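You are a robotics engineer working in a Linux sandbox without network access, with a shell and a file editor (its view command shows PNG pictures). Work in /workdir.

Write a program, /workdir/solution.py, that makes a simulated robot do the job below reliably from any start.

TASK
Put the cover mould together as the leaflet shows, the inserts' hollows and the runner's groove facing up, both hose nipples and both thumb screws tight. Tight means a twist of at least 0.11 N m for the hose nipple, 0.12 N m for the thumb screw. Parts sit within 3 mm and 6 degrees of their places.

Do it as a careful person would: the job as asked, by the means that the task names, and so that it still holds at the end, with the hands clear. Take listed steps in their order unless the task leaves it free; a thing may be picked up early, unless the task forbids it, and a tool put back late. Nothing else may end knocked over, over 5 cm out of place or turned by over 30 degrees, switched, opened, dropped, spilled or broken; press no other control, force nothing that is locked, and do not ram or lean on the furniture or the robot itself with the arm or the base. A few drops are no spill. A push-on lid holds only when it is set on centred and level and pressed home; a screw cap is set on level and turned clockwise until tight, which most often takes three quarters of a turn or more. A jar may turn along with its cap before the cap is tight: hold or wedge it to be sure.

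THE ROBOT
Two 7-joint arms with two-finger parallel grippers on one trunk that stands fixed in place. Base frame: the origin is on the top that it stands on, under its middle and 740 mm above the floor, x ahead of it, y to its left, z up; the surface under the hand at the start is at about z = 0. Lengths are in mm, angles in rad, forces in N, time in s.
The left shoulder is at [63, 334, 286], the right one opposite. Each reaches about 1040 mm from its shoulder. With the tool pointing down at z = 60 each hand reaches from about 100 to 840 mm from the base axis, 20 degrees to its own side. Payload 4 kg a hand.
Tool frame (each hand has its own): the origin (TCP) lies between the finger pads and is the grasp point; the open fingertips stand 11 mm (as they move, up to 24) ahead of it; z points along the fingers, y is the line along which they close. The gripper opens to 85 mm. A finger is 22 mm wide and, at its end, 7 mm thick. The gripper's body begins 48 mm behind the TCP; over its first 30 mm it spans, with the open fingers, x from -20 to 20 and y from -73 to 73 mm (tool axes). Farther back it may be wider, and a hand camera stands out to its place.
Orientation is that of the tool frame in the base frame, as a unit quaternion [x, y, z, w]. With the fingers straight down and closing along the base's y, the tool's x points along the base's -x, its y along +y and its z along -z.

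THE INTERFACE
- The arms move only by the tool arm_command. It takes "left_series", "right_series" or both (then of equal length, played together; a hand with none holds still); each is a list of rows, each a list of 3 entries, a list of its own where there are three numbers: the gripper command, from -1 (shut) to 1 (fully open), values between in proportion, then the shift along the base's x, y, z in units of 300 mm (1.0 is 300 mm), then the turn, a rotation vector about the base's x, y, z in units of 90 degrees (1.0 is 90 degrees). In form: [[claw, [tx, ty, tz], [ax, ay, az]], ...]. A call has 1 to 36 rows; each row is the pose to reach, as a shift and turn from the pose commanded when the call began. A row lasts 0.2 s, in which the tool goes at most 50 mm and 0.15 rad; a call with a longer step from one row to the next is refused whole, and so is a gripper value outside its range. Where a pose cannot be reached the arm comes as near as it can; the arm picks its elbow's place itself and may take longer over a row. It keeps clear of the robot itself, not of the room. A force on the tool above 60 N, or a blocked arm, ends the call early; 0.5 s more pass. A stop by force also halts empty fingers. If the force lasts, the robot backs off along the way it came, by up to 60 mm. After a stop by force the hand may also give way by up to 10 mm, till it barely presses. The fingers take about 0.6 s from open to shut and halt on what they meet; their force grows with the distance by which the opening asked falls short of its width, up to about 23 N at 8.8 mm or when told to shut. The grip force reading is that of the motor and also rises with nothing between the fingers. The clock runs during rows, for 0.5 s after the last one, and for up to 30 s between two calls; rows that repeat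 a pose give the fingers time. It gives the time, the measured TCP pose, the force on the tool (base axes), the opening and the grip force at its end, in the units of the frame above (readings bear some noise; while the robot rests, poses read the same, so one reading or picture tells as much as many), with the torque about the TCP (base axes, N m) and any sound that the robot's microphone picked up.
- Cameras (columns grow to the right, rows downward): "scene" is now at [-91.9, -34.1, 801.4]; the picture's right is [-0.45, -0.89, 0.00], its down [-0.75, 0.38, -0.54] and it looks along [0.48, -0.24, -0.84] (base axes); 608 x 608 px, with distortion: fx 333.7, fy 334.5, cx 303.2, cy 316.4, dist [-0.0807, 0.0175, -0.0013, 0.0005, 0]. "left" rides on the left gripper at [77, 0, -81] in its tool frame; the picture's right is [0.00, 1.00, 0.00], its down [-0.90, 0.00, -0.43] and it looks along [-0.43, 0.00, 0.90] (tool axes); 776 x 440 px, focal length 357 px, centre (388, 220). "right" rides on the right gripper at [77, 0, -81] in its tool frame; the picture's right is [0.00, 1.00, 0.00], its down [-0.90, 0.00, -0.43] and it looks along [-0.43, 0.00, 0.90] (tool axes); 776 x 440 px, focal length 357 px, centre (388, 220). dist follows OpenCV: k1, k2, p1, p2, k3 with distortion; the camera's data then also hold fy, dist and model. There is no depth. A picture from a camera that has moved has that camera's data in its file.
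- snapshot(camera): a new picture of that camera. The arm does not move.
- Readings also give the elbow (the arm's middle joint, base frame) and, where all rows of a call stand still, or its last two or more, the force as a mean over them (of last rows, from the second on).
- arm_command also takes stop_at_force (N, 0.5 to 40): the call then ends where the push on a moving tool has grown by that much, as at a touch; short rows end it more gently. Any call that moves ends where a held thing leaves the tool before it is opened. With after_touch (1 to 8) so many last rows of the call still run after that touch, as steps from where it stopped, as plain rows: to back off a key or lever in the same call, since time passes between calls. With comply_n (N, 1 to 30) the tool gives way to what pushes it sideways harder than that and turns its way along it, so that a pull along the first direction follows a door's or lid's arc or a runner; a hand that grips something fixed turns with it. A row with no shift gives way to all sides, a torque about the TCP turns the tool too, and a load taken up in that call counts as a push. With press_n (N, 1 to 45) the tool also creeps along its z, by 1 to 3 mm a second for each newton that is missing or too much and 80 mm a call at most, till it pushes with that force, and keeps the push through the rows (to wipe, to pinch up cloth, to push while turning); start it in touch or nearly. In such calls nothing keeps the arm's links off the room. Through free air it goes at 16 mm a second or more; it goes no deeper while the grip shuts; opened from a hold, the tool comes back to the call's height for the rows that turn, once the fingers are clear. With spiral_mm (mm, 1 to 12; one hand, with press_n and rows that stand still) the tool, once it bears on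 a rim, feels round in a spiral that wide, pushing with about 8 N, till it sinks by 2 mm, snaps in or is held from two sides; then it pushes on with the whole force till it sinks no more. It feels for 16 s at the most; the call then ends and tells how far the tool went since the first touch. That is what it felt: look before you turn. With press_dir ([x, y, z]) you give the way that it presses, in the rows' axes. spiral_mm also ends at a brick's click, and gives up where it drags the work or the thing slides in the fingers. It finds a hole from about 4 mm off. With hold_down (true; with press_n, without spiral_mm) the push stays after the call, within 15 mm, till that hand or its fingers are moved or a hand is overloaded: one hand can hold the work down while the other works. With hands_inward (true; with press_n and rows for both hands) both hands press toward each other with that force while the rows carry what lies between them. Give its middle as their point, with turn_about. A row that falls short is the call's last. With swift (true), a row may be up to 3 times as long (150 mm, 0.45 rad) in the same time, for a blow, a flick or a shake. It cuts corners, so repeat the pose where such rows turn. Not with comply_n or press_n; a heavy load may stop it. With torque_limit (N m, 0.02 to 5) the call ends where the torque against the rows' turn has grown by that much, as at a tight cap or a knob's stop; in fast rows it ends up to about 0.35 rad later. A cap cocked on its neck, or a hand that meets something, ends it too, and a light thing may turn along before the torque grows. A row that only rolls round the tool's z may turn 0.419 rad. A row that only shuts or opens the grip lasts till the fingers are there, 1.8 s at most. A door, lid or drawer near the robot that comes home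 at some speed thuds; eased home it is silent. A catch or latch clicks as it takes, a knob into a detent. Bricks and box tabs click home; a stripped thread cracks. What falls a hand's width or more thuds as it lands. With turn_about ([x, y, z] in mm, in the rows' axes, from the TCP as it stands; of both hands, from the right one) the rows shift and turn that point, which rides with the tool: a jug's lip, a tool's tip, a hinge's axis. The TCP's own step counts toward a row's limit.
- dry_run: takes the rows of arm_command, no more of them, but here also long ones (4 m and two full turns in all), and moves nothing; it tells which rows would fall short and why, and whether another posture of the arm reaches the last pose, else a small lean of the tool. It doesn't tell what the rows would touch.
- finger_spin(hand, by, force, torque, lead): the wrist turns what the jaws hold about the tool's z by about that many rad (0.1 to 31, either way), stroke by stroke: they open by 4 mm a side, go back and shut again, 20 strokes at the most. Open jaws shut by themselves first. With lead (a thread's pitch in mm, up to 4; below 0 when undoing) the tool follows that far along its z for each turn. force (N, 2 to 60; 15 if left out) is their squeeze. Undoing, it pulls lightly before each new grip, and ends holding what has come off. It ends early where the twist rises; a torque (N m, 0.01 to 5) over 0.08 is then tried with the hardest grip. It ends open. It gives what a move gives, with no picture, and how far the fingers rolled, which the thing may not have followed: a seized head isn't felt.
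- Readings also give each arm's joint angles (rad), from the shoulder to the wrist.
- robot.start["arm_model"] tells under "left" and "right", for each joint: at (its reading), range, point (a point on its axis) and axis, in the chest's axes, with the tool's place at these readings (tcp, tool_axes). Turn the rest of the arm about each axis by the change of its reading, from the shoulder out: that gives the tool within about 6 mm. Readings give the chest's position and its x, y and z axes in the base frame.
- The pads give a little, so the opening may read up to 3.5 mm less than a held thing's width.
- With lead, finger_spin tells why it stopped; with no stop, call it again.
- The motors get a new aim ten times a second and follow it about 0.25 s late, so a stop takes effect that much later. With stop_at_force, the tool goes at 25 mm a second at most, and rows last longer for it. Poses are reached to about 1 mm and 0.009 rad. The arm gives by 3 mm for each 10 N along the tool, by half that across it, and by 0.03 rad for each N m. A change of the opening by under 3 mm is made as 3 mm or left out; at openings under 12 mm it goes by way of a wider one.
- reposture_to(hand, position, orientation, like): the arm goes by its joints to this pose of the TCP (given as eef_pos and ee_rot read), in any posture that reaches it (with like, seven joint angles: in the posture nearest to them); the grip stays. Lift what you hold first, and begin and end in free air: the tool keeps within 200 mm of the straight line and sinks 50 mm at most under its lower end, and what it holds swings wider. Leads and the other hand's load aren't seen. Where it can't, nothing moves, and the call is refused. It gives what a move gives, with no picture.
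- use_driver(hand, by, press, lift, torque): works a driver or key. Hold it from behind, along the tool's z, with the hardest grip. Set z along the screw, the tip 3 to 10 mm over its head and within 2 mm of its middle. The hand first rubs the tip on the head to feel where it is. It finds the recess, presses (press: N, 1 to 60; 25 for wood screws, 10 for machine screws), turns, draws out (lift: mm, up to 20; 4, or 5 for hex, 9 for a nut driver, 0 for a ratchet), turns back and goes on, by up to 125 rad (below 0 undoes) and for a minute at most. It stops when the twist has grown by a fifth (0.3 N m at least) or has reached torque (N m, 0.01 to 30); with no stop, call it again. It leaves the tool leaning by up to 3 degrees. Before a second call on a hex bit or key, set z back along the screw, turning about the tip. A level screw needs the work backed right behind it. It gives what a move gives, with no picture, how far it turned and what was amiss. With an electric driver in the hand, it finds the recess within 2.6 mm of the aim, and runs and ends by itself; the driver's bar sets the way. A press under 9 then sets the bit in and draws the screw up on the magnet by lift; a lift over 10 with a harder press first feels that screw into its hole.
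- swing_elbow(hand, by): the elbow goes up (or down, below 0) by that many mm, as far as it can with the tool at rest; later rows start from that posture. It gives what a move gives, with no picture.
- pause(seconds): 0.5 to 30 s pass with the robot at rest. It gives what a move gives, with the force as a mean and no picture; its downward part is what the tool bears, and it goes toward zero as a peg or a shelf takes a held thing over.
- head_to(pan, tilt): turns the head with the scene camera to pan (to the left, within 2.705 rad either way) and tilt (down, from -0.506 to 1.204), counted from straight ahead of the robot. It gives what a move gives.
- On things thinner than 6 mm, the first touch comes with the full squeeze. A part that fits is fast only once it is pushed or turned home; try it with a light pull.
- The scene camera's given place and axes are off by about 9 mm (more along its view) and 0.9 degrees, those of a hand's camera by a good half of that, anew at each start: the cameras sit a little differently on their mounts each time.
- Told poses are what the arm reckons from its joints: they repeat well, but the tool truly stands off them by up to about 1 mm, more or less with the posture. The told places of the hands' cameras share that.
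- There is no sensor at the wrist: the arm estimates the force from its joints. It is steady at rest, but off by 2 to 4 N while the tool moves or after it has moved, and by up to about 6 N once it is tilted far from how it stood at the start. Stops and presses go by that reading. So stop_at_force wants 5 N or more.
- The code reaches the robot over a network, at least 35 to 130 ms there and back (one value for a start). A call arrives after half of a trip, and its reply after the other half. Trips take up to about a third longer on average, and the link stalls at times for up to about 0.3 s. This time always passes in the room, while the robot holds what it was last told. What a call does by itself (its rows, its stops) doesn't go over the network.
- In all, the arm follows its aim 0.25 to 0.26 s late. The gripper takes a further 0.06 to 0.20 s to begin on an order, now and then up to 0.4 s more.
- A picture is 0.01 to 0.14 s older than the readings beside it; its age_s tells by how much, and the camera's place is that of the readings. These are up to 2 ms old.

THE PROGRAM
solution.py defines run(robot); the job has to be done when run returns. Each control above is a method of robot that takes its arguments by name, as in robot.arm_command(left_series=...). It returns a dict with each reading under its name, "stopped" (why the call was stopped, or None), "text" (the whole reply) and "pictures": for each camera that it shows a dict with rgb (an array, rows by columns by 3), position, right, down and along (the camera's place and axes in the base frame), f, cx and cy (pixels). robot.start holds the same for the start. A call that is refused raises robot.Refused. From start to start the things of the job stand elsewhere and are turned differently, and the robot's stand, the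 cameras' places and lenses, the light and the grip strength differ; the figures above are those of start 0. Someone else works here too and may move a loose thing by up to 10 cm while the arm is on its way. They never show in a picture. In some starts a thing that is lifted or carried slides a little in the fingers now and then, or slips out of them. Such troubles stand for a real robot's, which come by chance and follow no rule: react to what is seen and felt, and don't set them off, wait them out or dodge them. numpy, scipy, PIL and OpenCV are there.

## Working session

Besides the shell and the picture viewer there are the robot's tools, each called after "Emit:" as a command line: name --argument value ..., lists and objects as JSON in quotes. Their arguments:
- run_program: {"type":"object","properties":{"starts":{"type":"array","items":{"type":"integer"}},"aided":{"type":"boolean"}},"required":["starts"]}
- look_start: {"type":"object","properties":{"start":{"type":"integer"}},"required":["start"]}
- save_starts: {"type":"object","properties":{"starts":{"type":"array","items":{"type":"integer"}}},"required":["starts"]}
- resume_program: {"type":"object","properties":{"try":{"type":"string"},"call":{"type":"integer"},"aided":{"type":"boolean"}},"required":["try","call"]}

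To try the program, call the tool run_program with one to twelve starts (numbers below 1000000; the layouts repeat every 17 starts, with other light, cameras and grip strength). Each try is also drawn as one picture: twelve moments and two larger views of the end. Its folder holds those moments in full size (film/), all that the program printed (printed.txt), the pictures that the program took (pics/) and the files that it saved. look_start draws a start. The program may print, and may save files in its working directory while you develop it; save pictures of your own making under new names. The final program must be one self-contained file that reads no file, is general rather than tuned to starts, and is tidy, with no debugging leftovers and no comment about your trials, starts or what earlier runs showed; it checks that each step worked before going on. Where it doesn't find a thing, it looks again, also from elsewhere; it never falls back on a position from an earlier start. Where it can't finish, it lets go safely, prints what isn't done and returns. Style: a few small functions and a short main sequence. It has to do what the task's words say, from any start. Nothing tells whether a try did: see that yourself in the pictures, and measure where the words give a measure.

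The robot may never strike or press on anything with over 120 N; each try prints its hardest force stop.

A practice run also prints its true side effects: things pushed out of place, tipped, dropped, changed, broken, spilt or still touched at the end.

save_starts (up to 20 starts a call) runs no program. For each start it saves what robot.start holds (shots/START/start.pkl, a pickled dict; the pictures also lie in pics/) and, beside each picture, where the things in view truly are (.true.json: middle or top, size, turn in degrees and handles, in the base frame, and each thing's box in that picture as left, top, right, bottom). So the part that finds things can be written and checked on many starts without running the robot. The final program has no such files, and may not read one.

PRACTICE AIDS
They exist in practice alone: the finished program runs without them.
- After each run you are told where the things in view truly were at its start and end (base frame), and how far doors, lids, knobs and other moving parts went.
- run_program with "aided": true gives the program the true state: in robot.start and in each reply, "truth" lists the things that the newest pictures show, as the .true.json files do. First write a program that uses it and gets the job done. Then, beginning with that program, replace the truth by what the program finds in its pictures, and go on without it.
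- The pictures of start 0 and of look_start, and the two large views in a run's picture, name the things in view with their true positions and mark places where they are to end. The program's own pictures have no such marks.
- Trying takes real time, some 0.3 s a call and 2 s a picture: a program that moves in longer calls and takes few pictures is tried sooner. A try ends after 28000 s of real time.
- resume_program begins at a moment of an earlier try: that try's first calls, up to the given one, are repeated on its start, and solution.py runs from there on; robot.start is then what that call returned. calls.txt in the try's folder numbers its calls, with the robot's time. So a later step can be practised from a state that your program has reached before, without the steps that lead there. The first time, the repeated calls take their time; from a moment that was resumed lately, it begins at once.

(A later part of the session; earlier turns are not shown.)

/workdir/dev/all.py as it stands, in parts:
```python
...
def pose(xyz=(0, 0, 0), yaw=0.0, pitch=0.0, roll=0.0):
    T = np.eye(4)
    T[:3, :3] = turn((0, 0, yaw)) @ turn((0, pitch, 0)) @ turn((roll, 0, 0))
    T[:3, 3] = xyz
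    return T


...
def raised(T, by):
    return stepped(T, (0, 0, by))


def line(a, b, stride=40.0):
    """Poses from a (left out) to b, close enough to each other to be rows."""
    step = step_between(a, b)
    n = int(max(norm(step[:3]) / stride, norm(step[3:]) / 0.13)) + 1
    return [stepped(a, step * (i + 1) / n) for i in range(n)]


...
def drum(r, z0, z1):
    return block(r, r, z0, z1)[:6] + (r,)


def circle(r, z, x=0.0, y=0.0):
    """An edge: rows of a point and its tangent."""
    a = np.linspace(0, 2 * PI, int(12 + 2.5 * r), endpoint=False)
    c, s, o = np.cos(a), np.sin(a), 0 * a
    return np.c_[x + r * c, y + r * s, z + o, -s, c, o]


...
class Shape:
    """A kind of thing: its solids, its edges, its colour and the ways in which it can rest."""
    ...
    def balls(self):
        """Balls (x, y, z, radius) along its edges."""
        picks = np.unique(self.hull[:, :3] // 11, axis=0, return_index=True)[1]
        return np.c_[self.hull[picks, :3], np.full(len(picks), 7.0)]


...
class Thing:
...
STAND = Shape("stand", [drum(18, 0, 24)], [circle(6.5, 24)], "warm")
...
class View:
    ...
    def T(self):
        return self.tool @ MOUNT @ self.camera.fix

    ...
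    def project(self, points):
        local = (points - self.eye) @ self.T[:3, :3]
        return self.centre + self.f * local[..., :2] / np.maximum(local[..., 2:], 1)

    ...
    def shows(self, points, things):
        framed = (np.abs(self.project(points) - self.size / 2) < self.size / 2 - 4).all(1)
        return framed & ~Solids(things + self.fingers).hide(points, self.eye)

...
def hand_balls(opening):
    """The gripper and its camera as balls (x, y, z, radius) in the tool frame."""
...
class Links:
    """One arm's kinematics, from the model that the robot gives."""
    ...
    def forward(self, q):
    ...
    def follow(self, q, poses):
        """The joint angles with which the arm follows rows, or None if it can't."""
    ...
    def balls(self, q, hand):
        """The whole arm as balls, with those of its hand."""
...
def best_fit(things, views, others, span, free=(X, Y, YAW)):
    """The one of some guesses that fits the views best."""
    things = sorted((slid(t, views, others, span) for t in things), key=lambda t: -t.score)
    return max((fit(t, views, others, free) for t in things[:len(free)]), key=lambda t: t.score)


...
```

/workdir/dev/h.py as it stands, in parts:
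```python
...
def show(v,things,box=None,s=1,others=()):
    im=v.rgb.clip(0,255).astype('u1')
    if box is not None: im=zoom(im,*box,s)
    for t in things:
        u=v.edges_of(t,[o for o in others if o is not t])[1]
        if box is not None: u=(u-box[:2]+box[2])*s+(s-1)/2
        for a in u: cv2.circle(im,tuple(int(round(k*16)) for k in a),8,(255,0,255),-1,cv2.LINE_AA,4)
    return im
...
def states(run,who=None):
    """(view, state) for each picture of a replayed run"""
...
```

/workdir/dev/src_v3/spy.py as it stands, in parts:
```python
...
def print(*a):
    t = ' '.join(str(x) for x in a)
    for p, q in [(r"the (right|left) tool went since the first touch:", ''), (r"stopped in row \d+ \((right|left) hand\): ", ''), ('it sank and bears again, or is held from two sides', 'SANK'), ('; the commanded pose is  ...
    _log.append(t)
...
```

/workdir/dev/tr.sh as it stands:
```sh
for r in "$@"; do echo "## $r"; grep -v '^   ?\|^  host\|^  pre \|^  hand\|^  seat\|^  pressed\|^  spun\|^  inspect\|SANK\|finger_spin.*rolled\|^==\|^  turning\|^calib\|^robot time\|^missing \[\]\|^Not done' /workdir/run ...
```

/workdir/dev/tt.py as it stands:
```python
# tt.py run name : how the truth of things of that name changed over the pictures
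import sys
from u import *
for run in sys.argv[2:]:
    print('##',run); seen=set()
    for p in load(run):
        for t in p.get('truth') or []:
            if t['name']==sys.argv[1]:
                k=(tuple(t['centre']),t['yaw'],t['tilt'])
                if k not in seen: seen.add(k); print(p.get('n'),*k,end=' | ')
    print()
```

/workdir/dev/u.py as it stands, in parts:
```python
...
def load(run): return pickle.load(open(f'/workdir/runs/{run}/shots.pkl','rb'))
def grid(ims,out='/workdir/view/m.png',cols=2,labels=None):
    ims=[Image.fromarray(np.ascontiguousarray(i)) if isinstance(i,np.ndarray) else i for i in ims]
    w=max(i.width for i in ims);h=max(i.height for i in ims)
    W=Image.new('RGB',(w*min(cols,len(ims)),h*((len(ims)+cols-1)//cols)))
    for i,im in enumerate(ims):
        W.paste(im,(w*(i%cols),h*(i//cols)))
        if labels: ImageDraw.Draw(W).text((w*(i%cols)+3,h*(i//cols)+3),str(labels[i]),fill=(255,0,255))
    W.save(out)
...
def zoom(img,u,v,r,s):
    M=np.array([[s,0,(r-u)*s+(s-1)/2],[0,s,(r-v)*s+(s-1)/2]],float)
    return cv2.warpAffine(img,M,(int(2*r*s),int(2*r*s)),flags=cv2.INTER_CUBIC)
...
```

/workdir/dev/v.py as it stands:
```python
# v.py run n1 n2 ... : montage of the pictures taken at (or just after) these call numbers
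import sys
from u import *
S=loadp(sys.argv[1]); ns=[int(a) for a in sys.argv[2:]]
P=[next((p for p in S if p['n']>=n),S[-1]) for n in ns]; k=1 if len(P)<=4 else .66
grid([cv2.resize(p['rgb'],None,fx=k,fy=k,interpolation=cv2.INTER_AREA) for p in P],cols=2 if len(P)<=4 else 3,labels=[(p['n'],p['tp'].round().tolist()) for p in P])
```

```bash
cd /workdir/dev; python tt.py "thumb screw" 013_start26 | cut -c1-400; python - <<'E'
import pickle,numpy as np
st=pickle.load(open('/workdir/runs/013_start26/states.pkl','rb')); last=None
for n,s in st.items():
    c=[tuple(T[:2,3].round()) for nm,T in s['loose'] if nm=='thumb screw']
    if c!=last: print(n,[[int(x) for x in p] for p in c]); last=c
C=pickle.load(open('/workdir/runs/015_start31/calls.pkl','rb'))
print([r['right_joint angles'][2] for n,c,k,r in C[:45]])
E
head -12 /workdir/runs/013_start26/log.txt | cut -c1-200; N=70 W=150 sh tr.sh 013_start28 | grep -v 'examined thumb\|examined hose'; N=100 F=45 W=150 sh tr.sh 013_start27 | head -8
```

```text
## 013_start26

2 []
47 [[372, -271], [252, 474]]
405 [[252, 474]]
442 []
522 [[209, -425]]
530 []
[0.471, 0.471, -0.342, 0.403, 0.403, -0.405, 0.391, 0.391, -0.415, 0.382, 0.382, -0.428, 0.375, 0.375, -0.428, 0.37, 0.37, -0.435, 0.37, 0.37, -0.435, 0.368, 0.368, -0.44, 0.365, 0.365, -0.44, 0.363, 0.363, -0.443, 0.358, 0.358, -0.449, 0.368, 0.368, -0.429, 0.37, 0.37, -0.44, -0.424, -0.424, -0.442, -0.428, -0.428, -0.438]
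calib right 5 [299.96 -20.17 0 ] -0.0 0.88 [-1.98 -0.87 2.06 0.95 -0.1 -0.28]
   ? [ 222. -387.] 529 [('hose nipple', 0.49), ('guide bush', 0.19), ('stand', 0.15)]
   ? [447. 138.] 1897 [('cavity insert', 0.45)]
   ? [447. 138.] 1901 [('cavity insert', 0.45)]
   ? [177. 36.] 2081 [('cavity insert', 0.4), ('runner bar', 0.24), ('stand', 0.08)]
   ? [177. 36.] 2085 [('cavity insert', 0.4), ('runner bar', 0.24), ('stand', 0.08)]
   ? [ 455. -151.] 1348 [('stand', 0.45), ('runner bar', 0.09), ('hose nipple', 0.07)]
   ? [ 455. -151.] 1348 [('stand', 0.45), ('runner bar', 0.09), ('hose nipple', 0.07)]
   ? [173. 36.] 1829 [('cavity insert', 0.4)]
   ? [582. 269.] 1727 [('cavity insert', 0.41)]
   ? [582. 269.] 1742 [('cavity insert', 0.4)]
   ? [ 205. -329.] 512 [('hose nipple', 0.49), ('guide bush', 0.2), ('stand', 0.13)]
## 013_start28
missing ['guide pillar'] [('hose nipple', ([ 491., -284., 10.]), 0.4), ('cavity insert', ([218., 224., 15.]), 0.42), ('cavity insert', ([160., 135., 1
Setback: the cavity insert is no longer where it was @ [159.7 135. 91. ] 34.4 # 62
  comb cavity insert [ 85.12 139.88 15.55] [ 0.09 -0.02 1. ] 0.62 404 404 [([87.0, 140.0, 15.0], -68.0, 0)]
  found cavity insert [ 85.12 139.88 15.55] [ 0.09 -0.02 1. ] 0.62 [([87.0, 140.0, 15.0], -68.0, 0)]
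  comb guide pillar [268.46 106.63 8.67] [-0.92 -0.07 -0.39] 0.59 16 245 []
  SLID
   #96 arm_command {} 2.2s ['the held thing left the tool']
MISS [-26.99 130.38 -1.3 0 0 0.89] [ 1.28 0.73 0.16 1.54 -0.14 0.89 -1.76]
Setback: the held thing left the tool @ [253.7 156.7 91.7] 0.0 # 96
  comb cavity insert [242.9 185.62 16.78] [-0.02 -0.04 1. ] 0.64 356 356 [([243.0, 186.0, 15.0], 153.0, 0)]
  found cavity insert [242.9 185.62 16.78] [-0.02 -0.04 1. ] 0.64 [([243.0, 186.0, 15.0], 153.0, 0)]
  comb guide pillar [244.66 85.27 15.22] [ 0.01 -0.97 0.23] 0.47 111 275 []
   #123 arm_command {'press_n': 15, 'spiral_mm': 2.5} 16.8s [' [-0.9, -0.1, -0.4]']
   #124 arm_command {'press_n': 15, 'spiral_mm': 2.5} 16.8s [' [0.2, 0.3, 0.2]']
=> hose nipple right [ 490.85 -283.53 10.17] -0.3 lean 2.14 w 22.2 # 231
   #243 arm_command {'stop_at_force': 5} 2.2s ["TOUCH"]
  comb hose nipple [159. 37.74 11.28] [-0.71 -0.7 0.06] 0.59 388 389 []
  found hose nipple [159. 37.74 11.28] [-0.71 -0.7 0.06] 0.59 []
  comb guide pillar [266.35 107.03 10.82] [ 1. -0.02 0.06] 0.53 108 252 []
  SLID
  found guide pillar [ 309.25 -262.2 34. ] [ 0 0 1.] 0.97 [([310.0, -263.0, 34.0], -90.0, 0)]
   #320 arm_command {'stop_at_force': 8} 3.7s ['the right upper arm leant on something, up to 59 N', 'hardest press of base, trunk or arm so far: 56 N
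MISS [ 3.45 9.75 8.14 -0.01 -0.02 0 ] [-0.15 0.36 -0.07 2.46 0.1 0.31 0.77]
Setback: the arm was blocked (upper arm on something outside) @ [ 312.6 -353.2 73.6] 27.6 # 320
   #321 arm_command {} 2.2s ['hardest press of base, trunk or arm so far: 56 N', 'stops so far: 1']
   #322 arm_command {} 2.0s ['hardest press of base, trunk or arm so far: 56 N', 'stops so far: 1']
   #323 arm_command {} 1.4s ['hardest press of base, trunk or arm so far: 56 N', 'stops so far: 1']
   #325 arm_command {} 4.2s ['hardest press of base, trunk or arm so far: 56 N', 'stops so far: 1']
   #327 arm_command {} 6.9s ['hardest press of base, trunk or arm so far: 56 N', 'stops so far: 1']
   #329 arm_command {} 1.4s ['hardest press of base, trunk or arm so far: 56 N', 'stops so far: 1']
   #330 reposture_to  2.2s ['hardest press of base, trunk or arm so far: 56 N', 'stops so far: 1']
   #331 reposture_to  3.1s ['hardest press of base, trunk or arm so far: 56 N', 'stops so far: 1']
   #332 arm_command {} 1.2s ['hardest press of base, trunk or arm so far: 56 N', 'stops so far: 1']
   #334 arm_command {} 4.5s ['hardest press of base, trunk or arm so far: 56 N', 'stops so far: 1']
   #336 arm_command {} 6.0s ['hardest press of base, trunk or arm so far: 56 N', 'stops so far: 1']
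   #338 arm_command {} 5.6s ['hardest press of base, trunk or arm so far: 56 N', 'stops so far: 1']
   #340 arm_command {'stop_at_force': 8} 2.9s ['hardest press of base, trunk or arm so far: 56 N', 'stops so far: 1']
   #341 arm_command {} 1.2s ['hardest press of base, trunk or arm so far: 56 N', 'stops so far: 1']
   #342 arm_command {} 1.2s ['hardest press of base, trunk or arm so far: 56 N', 'stops so far: 1']
   #343 arm_command {} 3.9s ['hardest press of base, trunk or arm so far: 56 N', 'stops so far: 1']
   #345 arm_command {} 2.1s ['hardest press of base, trunk or arm so far: 56 N', 'stops so far: 1']
   #346 arm_command {'press_n': 8} 4.4s ['hardest press of base, trunk or arm so far: 56 N', 'stops so far: 1']
   #347 arm_command {} 1.4s ['hardest press of base, trunk or arm so far: 56 N', 'stops so far: 1']
   #348 arm_command {} 1.2s ['hardest press of base, trunk or arm so far: 56 N', 'stops so far: 1']
   #350 arm_command {} 4.3s ['hardest press of base, trunk or arm so far: 56 N', 'stops so far: 1']
   #352 arm_command {'stop_at_force': 8} 3.0s ['hardest press of base, trunk or arm so far: 56 N', 'stops so far: 1']
   #353 arm_command {} 1.2s ['hardest press of base, trunk or arm so far: 56 N', 'stops so far: 1']
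   #354 arm_command {} 1.2s ['hardest press of base, trunk or arm so far: 56 N', 'stops so far: 1']
   #355 arm_command {} 1.2s ['hardest press of base, trunk or arm so far: 56 N', 'stops so far: 1']
   #356 reposture_to  2.5s ['hardest press of base, trunk or arm so far: 56 N', 'stops so far: 1']
   #357 reposture_to  2.6s ['hardest press of base, trunk or arm so far: 56 N', 'stops so far: 1']
   #358 arm_command {} 1.2s ['hardest press of base, trunk or arm so far: 56 N', 'stops so far: 1']
   #360 arm_command {} 2.1s ['hardest press of base, trunk or arm so far: 56 N', 'stops so far: 1']
   #361 arm_command {'press_n': 8} 4.4s ['hardest press of base, trunk or arm so far: 56 N', 'stops so far: 1']
   #362 arm_command {} 1.4s ['hardest press of base, trunk or arm so far: 56 N', 'stops so far: 1']
   #363 arm_command {} 1.2s ['hardest press of base, trunk or arm so far: 56 N', 'stops so far: 1']
   #365 arm_command {} 4.1s ['hardest press of base, trunk or arm so far: 56 N', 'stops so far: 1']
   #366 arm_command {} 1.4s ['hardest press of base, trunk or arm so far: 56 N', 'stops so far: 1']
   #368 arm_command {} 3.7s ['hardest press of base, trunk or arm so far: 56 N', 'stops so far: 1']
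   #370 arm_command {} 5.5s ['hardest press of base, trunk or arm so far: 56 N', 'stops so far: 1']
   #372 arm_command {} 4.0s ['hardest press of base, trunk or arm so far: 56 N', 'stops so far: 1']
   #374 arm_command {'stop_at_force': 8} 3.0s ['hardest press of base, trunk or arm so far: 56 N', 'stops so far: 1']
   #375 arm_command {} 1.7s ['hardest press of base, trunk or arm so far: 56 N', 'stops so far: 1']
   #376 arm_command {} 1.2s ['hardest press of base, trunk or arm so far: 56 N', 'stops so far: 1']
   #377 arm_command {} 3.0s ['hardest press of base, trunk or arm so far: 56 N', 'stops so far: 1']
   #379 arm_command {} 2.1s ['hardest press of base, trunk or arm so far: 56 N', 'stops so far: 1']
   #380 arm_command {'press_n': 8} 5.8s ['hardest press of base, trunk or arm so far: 56 N', 'stops so far: 1']
## 013_start27
=> guide pillar left [343.36 -99.63 42.72] 1.0 lean 0.30 w 14 # 557
Setback: the grip on the guide pillar reads 27 mm @ [ 342.2 -100.9 76.5] 27.3 # 561
  comb guide pillar [344.05 -98.93 42.5 ] [-0.04 -0.03 1. ] 0.97 89 131 [([345.0, -98.0, 42.0], -13.0, 3)]
  found guide pillar [344.05 -98.93 42.5 ] [-0.04 -0.03 1. ] 0.97 [([345.0, -98.0, 42.0], -13.0, 3)]
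=> guide pillar left [252.54 -98.04 41.76] 1.0 lean 0.80 w 14 # 576
Setback: the grip on the guide pillar reads 27 mm @ [266.7 -88.9 75.4] 26.9 # 580
  comb guide pillar [251.37 -97.29 42.36] [-0.02 -0.08 1. ] 0.97 96 147 [([253.0, -98.0, 42.0], -57.0, 3)]
```

```bash
cd /workdir/dev; cat > c7.py <<'E'
from h import *
import glob,os
Y0={0:-220,12:-220,14:-220,3:-470,4:-520,5:-120,6:-470,8:-320,15:-320,16:-120}
for d in sorted(glob.glob('/workdir/runs/01[13]*')):
    s=int(d.split('start')[1]); wall=Y0.get(s%17,-20)-417
    C=pickle.load(open(d+'/calls.pkl','rb')); st=pickle.load(open(d+'/start.pkl','rb')); L=Links(st['arm_model']['right'],st['chest position'])
    S_=pickle.load(open(d+'/states.pkl','rb')); est=list(S_.values())[-1]['bounds'][0][1][1,3]
    rows=[]
    for n,c,k,r in C:
        b=L.balls(np.array(r['right_joint angles']),hand_balls(50)); g=b[:,1]-b[:,3]-wall
        rows.append((round(g[:8].min()),n,int(g[:8].argmin()),round(r['right_elbow'][1]-wall),'HIT' if 'upper' in (r['stopped'] or '') else ''))
    print(d[-11:],wall,round(est),sorted(rows)[:4],[r for r in rows if r[-1]])
E
OMP_NUM_THREADS=1 python c7.py; grep -l 'leant\|blocked' /workdir/runs/*/log.txt /workdir/runs/*/printed.txt; grep -h 'leant' /workdir/runs/*/log.txt /workdir/runs/*/printed.txt | cut -c1-200; sed -n '/#123/,+12p' /workdir/runs/013_start28/log.txt | cut -c1-200; grep -B5 '#123' /workdir/runs/013_start28/log.txt | cut -c1-200; grep -A14 '=> hose' /workdir/runs/013_start28/log.txt | cut -c1-200
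```

```text
/workdir/runs/008_start10/log.txt
/workdir/runs/009_start24/log.txt
/workdir/runs/013_start26/log.txt
/workdir/runs/013_start28/log.txt
/workdir/runs/003_start7/printed.txt
/workdir/runs/004_start7/printed.txt
   #169 arm_command {} 3.7s ['the right upper arm leant on something, up to 15 N']
   #170 pause {'seconds': 0.6} 1.2s ['the right upper arm leant on something, up to 11 N']
   #171 arm_command {} 0.9s ['the right upper arm leant on something, up to 14 N']
   #172 pause {'seconds': 0.6} 1.2s ['the right upper arm leant on something, up to 14 N']
   #173 arm_command {'press_n': 4} 6.6s ['the right upper arm leant on something, up to 14 N']
   #221 arm_command {} 2.1s ['the right upper arm leant on something, up to 55 N', 'hardest press of base, trunk or arm so far: 51 N', 'stops so far: 1', 'the arm was blocked (upper arm on something o
   #223 arm_command {} 1.3s ['the right upper arm leant on something, up to 56 N', 'hardest press of base, trunk or arm so far: 53 N', 'stops so far: 2', 'the arm was blocked (upper arm on something o
   #224 arm_command {} 0.9s ['the right upper arm leant on something, up to 13 N', 'hardest press of base, trunk or arm so far: 53 N', 'stops so far: 2']
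   #225 arm_command {} 1.8s ['the right upper arm leant on something, up to 80 N', 'hardest press of base, trunk or arm so far: 76 N', 'stops so far: 3', 'the arm was blocked (upper arm on something o
   #227 arm_command {} 2.1s ['the right upper arm leant on something, up to 55 N', 'hardest press of base, trunk or arm so far: 76 N', 'stops so far: 4', 'the arm was blocked (upper arm on something o
   #606 arm_command {} 34.4s ['the right upper arm leant on something, up to 89 N', 'hardest press of base, trunk or arm so far: 70 N', 'stops so far: 1', 'the arm was blocked (upper arm on something 
   #320 arm_command {'stop_at_force': 8} 3.7s ['the right upper arm leant on something, up to 59 N', 'hardest press of base, trunk or arm so far: 56 N', 'stops so far: 1', 'the arm was blocked (upper 
   #123 arm_command {'press_n': 15, 'spiral_mm': 2.5} 16.8s [' [-0.9, -0.1, -0.4]']
  pressed {'spiral_mm': 2.5} [-0.82 0.29 1.74 0.16 -1.13 0.96] [1.1 4. 6.1] 20.0
   #124 arm_command {'press_n': 15, 'spiral_mm': 2.5} 16.8s [' [0.2, 0.3, 0.2]']
  pressed {'spiral_mm': 2.5} [-0.62 0.69 1.94 -0.41 -0.89 0.8 ] [-2.4 -2.6 5.2] 20.0
  host [-0.21 0.04 -0.01] 0.88 264
  seat 0.0 [ 0.07 -0.84 0.15] 0.74 [([281.0, 27.0, 27.0], 90.0, 0)]
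== cavity insert right [283.36 318.39 15. ] 1.0 lean 0.00 w 20 # 127
  pre [-0.02 0.7 0 0 0 -0.36] 0.52
   ? [273. 494.] 247 [('guide pillar*', 0.48), ('guide pillar', 0.05)]
   ? [273. 494.] 248 [('guide pillar*', 0.47), ('guide pillar', 0.07)]
  hand (([ 0.02, 0 , 0 ]), 0.9) (([ 0.21, -0.44, -0.06]), 0.9) 20.0 [(([1.11, 0.51, 1.01]), 0)]
  host [-0.25 0.01 -0.06] 0.87 105
  pressed {} [ 0.58 -0.2 0.6 -0.08 0.08 0.01] [1.9 1.6 4.3] 20.0
== cavity insert right [242.9 185.62 16.78] 1.0 lean 0.00 w 20 # 113
  pre [-0.02 0.7 0 0.01 0 0.23] 0.72
  hand (([-0.22, 0 , 0 ]), 0.52) (([-0.88, 1.68, -0.12]), 0.7) 20.0 [(([0.45, 0.15, 1.84]), 2)]
  host [ 0.03 -0.19 -0.06] 0.89 206
  pressed {} [ 0.08 0.59 2.24 -0.08 -0.08 0.32] [1. 2.5 4.2] 20.0
   #123 arm_command {'press_n': 15, 'spiral_mm': 2.5} 16.8s [' [-0.9, -0.1, -0.4]']
=> hose nipple right [ 490.85 -283.53 10.17] -0.3 lean 2.14 w 22.2 # 231
  pre [ 0.24 -1.49 -0.74 0.53 0 0.17] 0.48
   #243 arm_command {'stop_at_force': 5} 2.2s ["TOUCH"]
   ? [161. 39.] 571 [('hose nipple*', 0.6), ('hose nipple*', 0.28), ('hose nipple', 0.22)]
   ? [161. 39.] 554 [('hose nipple*', 0.6), ('hose nipple*', 0.28), ('hose nipple', 0.24)]
   ? [159. 41.] 568 [('hose nipple*', 0.59), ('hose nipple*', 0.29), ('hose nipple', 0.22)]
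  comb hose nipple [159. 37.74 11.28] [-0.71 -0.7 0.06] 0.59 388 389 []
  found hose nipple [159. 37.74 11.28] [-0.71 -0.7 0.06] 0.59 []
  comb guide pillar [266.35 107.03 10.82] [ 1. -0.02 0.06] 0.53 108 252 []
== hose nipple left [159. 37.74 11.28] 0.1 lean 1.00 w 22.2 # 252
  pre [ 0.04 0.53 0.6 -1.19 0.01 0.07] 0.69
  hand (([ 0.42, 0 , 0 ]), 0.69) (([-0.8 , 1.35, -3.26]), 0.97) 22.0 []
  SLID
  host [0.55 0.62 0.03] 0.94 170
  pressed {} [-0.06 0.01 -0.29 0.06 0.31 0.12] [-0.2 0.5 7.7] 21.6Traceback (most recent call last):
  File "/workdir/dev/c7.py", line 6, in <module>
    C=pickle.load(open(d+'/calls.pkl','rb')); st=pickle.load(open(d+'/start.pkl','rb')); L=Links(st['arm_model']['right'],st['chest position'])
                                                             ~~~~^^^^^^^^^^^^^^^^^^^^^
FileNotFoundError: [Errno 2] No such file or directory: '/workdir/runs/011_start10/start.pkl'
```

```bash
cd /workdir/dev; sed -i "s#pickle.load(open(d+'/start.pkl','rb'))#pickle.load(open(f'/workdir/shots/{s%17}/start.pkl','rb'))#" c7.py; OMP_NUM_THREADS=1 python c7.py; python tt.py "hose nipple" 013_start28 | cut -c1-600; python - <<'E'
import json
for s in range(17):
    T=json.load(open(f'/workdir/shots/{s}/pics/000_scene.true.json'))['things']
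    print(s,[(t['name'],t['centre'],t['tilt']) for t in T if t.get('tilt',0)>3 and t['name']!='leaflet'],end=';')
E
python v.py 013_start28 24 27 30 33 36 39 42 45 232
```

```text
011_start10 -437 -439 [(9, 313, 3, 76, ''), (12, 314, 3, 79, ''), (13, 37, 3, 81, ''), (14, 38, 3, 82, '')] []
011_start20 -887 -887 [(44, 141, 7, 307, ''), (44, 143, 7, 281, ''), (44, 144, 7, 281, ''), (44, 145, 7, 307, '')] []
011_start21 -937 -939 [(19, 246, 7, 325, ''), (19, 247, 7, 325, ''), (19, 248, 7, 341, ''), (19, 249, 7, 347, '')] []
011_start22 -537 -539 [(6, 381, 3, 74, ''), (6, 382, 3, 74, ''), (17, 460, 7, 141, ''), (18, 394, 7, 182, '')] []
013_start26 -437 -439 [(9, 268, 3, 77, ''), (9, 269, 3, 77, ''), (12, 681, 3, 80, ''), (12, 682, 3, 80, '')] [(16, 606, 3, 84, 'HIT')]
013_start27 -437 -435 [(7, 279, 3, 75, ''), (7, 280, 3, 75, ''), (14, 40, 3, 82, ''), (15, 436, 3, 83, '')] []
013_start28 -437 -435 [(7, 497, 3, 75, ''), (7, 498, 3, 75, ''), (10, 318, 3, 79, ''), (10, 499, 3, 78, '')] [(11, 320, 3, 80, 'HIT')]
013_start29 -637 -651 [(25, 87, 7, 254, ''), (25, 89, 7, 317, ''), (40, 91, 7, 364, ''), (57, 413, 7, 314, '')] []
013_start30 -437 -439 [(14, 73, 3, 82, ''), (14, 74, 3, 82, ''), (14, 75, 3, 82, ''), (14, 76, 3, 82, '')] []
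013_start31 -637 -635 [(13, 114, 3, 81, ''), (13, 115, 3, 81, ''), (13, 327, 7, 152, ''), (13, 329, 7, 101, '')] []
013_start32 -737 -747 [(85, 142, 7, 436, ''), (85, 143, 7, 436, ''), (85, 144, 7, 436, ''), (85, 146, 7, 436, '')] []
013_start33 -537 -551 [(3, 419, 7, 186, ''), (34, 1, 7, 306, ''), (34, 3, 7, 306, ''), (34, 4, 7, 306, '')] []
## 013_start28

0 [];1 [];2 [];3 [];4 [];5 [];6 [];7 [];8 [];9 [];10 [];11 [];12 [];13 [];14 [];15 [];16 [];
```

View /workdir/view/m.png

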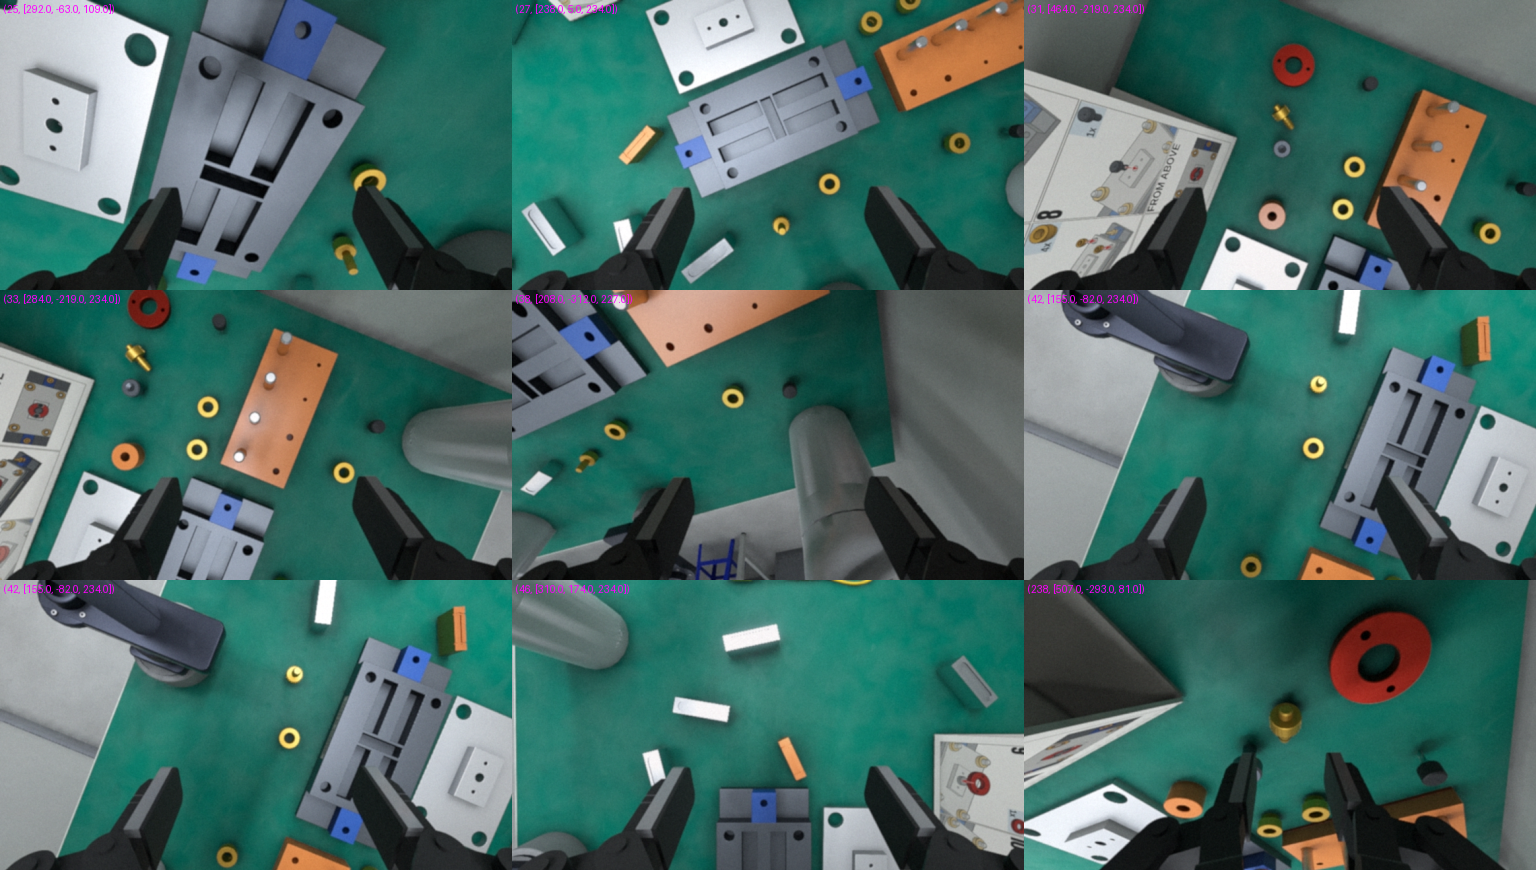

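```bash
cd /workdir/dev; cat > c8.py <<'E'
from h import *
import glob,os
Y0={0:-220,12:-220,14:-220,3:-470,4:-520,5:-120,6:-470,8:-320,15:-320,16:-120}
rows=[]
for d in sorted(glob.glob('/workdir/runs/0*')):
    if not os.path.exists(d+'/calls.pkl'): continue
    s=int(d.split('start')[1]); wall=Y0.get(s%17,-20)-417
    C=pickle.load(open(d+'/calls.pkl','rb')); st=pickle.load(open(f'/workdir/shots/{s%17}/start.pkl','rb')); L=Links(st['arm_model']['right'],st['chest position'])
    for n,c,k,r in C:
        q=np.array(r['right_joint angles']); g=r['right_elbow'][1]-wall
        if g<80.5 or 'upper' in (r['stopped'] or ''): rows.append((round(g,1),d[-11:],n,q[:4],L.forward(q)[2][3],'HIT' if 'upper' in (r['stopped'] or '') else ''))
for r in sorted(rows,key=lambda r:r[0])[:30]: print(*r)
C=pickle.load(open('/workdir/runs/013_start28/calls.pkl','rb')); q=np.array([r for n,c,k,r in C if n==318][0]['right_joint angles']); T=L.forward(q)[0]
print([round(L.forward(x)[1][3][1]+437,1) for x in [q]+L.follow(q,line(T,raised(T,-48),10))])
E
OMP_NUM_THREADS=1 python c8.py; ls /workdir/runs/013_start28/film | head -3; python - <<'E'
from PIL import Image
import glob
f=sorted(glob.glob('/workdir/runs/013_start28/pics/*'))[:6]; print(f)
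im=Image.open([x for x in f if 'scene.png' in x][0]); im.resize((1100,1100),Image.BICUBIC).crop((0,100,1100,800)).save('/workdir/view/m.png')
E
```

```text
73.9 011_start22 381 [-0.76  0.47 -0.55  2.4 ] [0.25 0.94 0.23] 
73.9 011_start22 382 [-0.76  0.47 -0.55  2.4 ] [0.25 0.94 0.23] 
74.8 013_start28 498 [-0.12  0.56 -0.02  2.19] [0.1  0.99 0.01] 
75.0 013_start28 497 [-0.12  0.56 -0.02  2.19] [0.1  0.99 0.01] 
75.1 013_start27 279 [-0.16  0.39 -0.03  2.45] [0.13 0.99 0.01] 
75.1 013_start27 280 [-0.16  0.39 -0.03  2.45] [0.13 0.99 0.01] 
75.9 011_start10 313 [-0.16  0.39 -0.02  2.45] [0.14 0.99 0.01] 
77.2 013_start26 268 [-0.15  0.39 -0.02  2.46] [0.14 0.99 0.01] 
77.2 013_start26 269 [-0.15  0.39 -0.02  2.46] [0.14 0.99 0.01] 
78.1 013_start28 499 [-0.13  0.43 -0.03  2.15] [0.1  0.99 0.01] 
79.0 011_start10 314 [-0.14  0.39 -0.01  2.46] [0.13 0.99 0.  ] 
79.1 013_start28 318 [-0.24  0.24 -0.12  2.39] [0.12 0.99 0.03] 
79.9 013_start26 681 [-0.08  0.7  -0.01  2.09] [0.07 1.   0.  ] 
79.9 013_start26 682 [-0.08  0.7  -0.01  2.09] [0.08 1.   0.  ] 
79.9 013_start28 414 [-0.11  0.48 -0.45  2.21] [-0.28  0.94  0.2 ] 
80.1 013_start28 320 [-0.15  0.36 -0.07  2.46] [0.08 1.   0.03] HIT
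80.1 013_start28 494 [-0.12  0.43 -0.03  2.15] [0.1  1.   0.01] 
80.1 013_start28 495 [-0.13  0.43 -0.02  2.15] [0.1  0.99 0.01] 
84.1 013_start26 606 [-0.09  0.48 -0.45  2.14] [-0.3   0.93  0.2 ] HIT
[np.float64(78.5), np.float64(76.2), np.float64(74.2), np.float64(72.3), np.float64(70.7), np.float64(69.5)]
00_0s.png
01_59s.png
02_104s.png
['/workdir/runs/013_start28/pics/000_left.json', '/workdir/runs/013_start28/pics/000_left.png', '/workdir/runs/013_start28/pics/000_right.json', '/workdir/runs/013_start28/pics/000_right.png', '/workdir/runs/013_start28/pics/000_scene.json', '/workdir/runs/013_start28/pics/000_scene.png']
```

```bash
cd /workdir/dev; cat t6.py; python - <<'E'
import pickle,numpy as np
C=pickle.load(open('/workdir/runs/013_start31/calls.pkl','rb'))
i=[n for n,c,k,r in C].index(299); a=np.array(C[i-1][3]['right_joint angles']); b=np.array(C[i][2]['like']); m=np.array(C[i][3]['right_joint angles']); print(((m-a)/(b-a)).round(2),(b-a).round(2))
E
cat > c9.py <<'E'
from h import *
run=sys.argv[1]; p=np.array([float(a) for a in sys.argv[2:5]]); a,b=int(sys.argv[5]),int(sys.argv[6]); ims=[];lab=[]
for v,s in states(run,list(range(a,b))):
    u=v.project(p)
    if (abs(u-v.size/2)<v.size/2).all(): ims.append(zoom(v.rgb.clip(0,255).astype('u1'),*u,50,3)); lab.append((v.n,int(norm(v.eye-p))))
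grid(ims[:10],cols=5,labels=lab)
E
OMP_NUM_THREADS=1 python c9.py 013_start26 209 -425 20 0 47; grep missing /workdir/runs/013_start26/log.txt | cut -c1-600
```

```text
from h import *
S.DBG=lambda *a:0
for run in sys.argv[1:]:
    b,V,_=setup(run,20); V=[v for v in V[6:] if v.eye[2]>230][-10:]; t=time.time(); b.update(V,.36)
    print(run,len(V),[s.name for s in b.missing()],'low',[(t.shape.name+('' if t.upright else '*'),round(float(t.score),2),round(t.evidence)) for t in b.loose if t.score<.55 or not t.upright],'off',[(x['name'],x['centre']) for x in truth(int(run.split('start')[1])) if not any(t.shape.name==x['name'] and norm(t.middle-x['centre'])<4 for t in b.known())],round(time.time()-t))
[0.67 0.65 0.58 0.68 0.7  0.89 0.65] [ 0.92 -0.42 -0.49  0.48  0.42 -0.17 -1.9 ]
missing [] [('cavity insert', ([177., 35., 15.]), 0.4), ('stand', ([ 455., -150., 12.]), 0.45), ('cavity insert', ([580., 267., 15.]), 0.41), ('thumb screw', ([267., 474., 9.]), 0.4)] # 45
```

View /workdir/view/m.png

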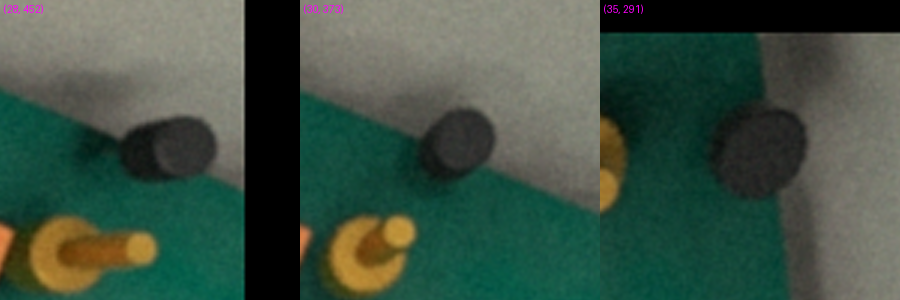

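```bash
cd /workdir/dev; cat > c10.py <<'E'
from h import *
ims=[]
for run,p in(('013_start27',(455,-150)),('013_start28',(455,-150)),('013_start31',(455,-350))):
    st=pickle.load(open(f'/workdir/runs/{run}/states.pkl','rb')); p=np.array([*p,20.])
    V=[v for v,s in states(run,[n for n in st if 26<n<420]) if norm(v.eye-p)<300 and v.shows(p[None]+[[20,0,0],[-20,0,0],[0,20,0],[0,-20,0]],s.mould+[t for t in s.loose if t.shape is not STAND]).all()][:10]
    res=[]
    for r,h in product((15,16,17,18,19),(14,17,20,22,24,26,28,30,32)):
        sh=Shape('s',[drum(r,0,h)],[circle(6.5,h)]); t=best_fit([Thing(sh,pose((*p[:2],0)))],V,[],9); res.append((round(t.score,2),r,h,t.T[:2,3].round(1).tolist()))
    res.sort(reverse=True); print(run,len(V),res[:4]); _,r,h,xy=res[0]
    t=Thing(Shape('s',[drum(r,0,h)],[circle(6.5,h)]),pose((*xy,0)))
    for v in V[:5]: ims.append(show(v,[t],np.array([*v.project(p),50]),3))
grid(ims,cols=5)
E
OMP_NUM_THREADS=1 python c10.py
```

```text
013_start27 10 [(np.float64(0.46), 18, 20, [455.3, -148.1]), (np.float64(0.4), 18, 22, [453.0, -147.2]), (np.float64(0.37), 18, 24, [450.5, -146.2]), (np.float64(0.36), 17, 24, [450.8, -146.3])]
013_start28 6 [(np.float64(0.61), 18, 20, [455.3, -150.7]), (np.float64(0.36), 18, 22, [453.6, -150.1]), (np.float64(0.33), 19, 20, [455.5, -151.5]), (np.float64(0.33), 17, 20, [455.0, -149.6])]
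013_start31 9 [(np.float64(0.7), 18, 20, [454.7, -349.9]), (np.float64(0.39), 18, 22, [454.7, -349.6]), (np.float64(0.35), 19, 20, [455.1, -350.9]), (np.float64(0.34), 17, 20, [454.8, -349.9])]
```

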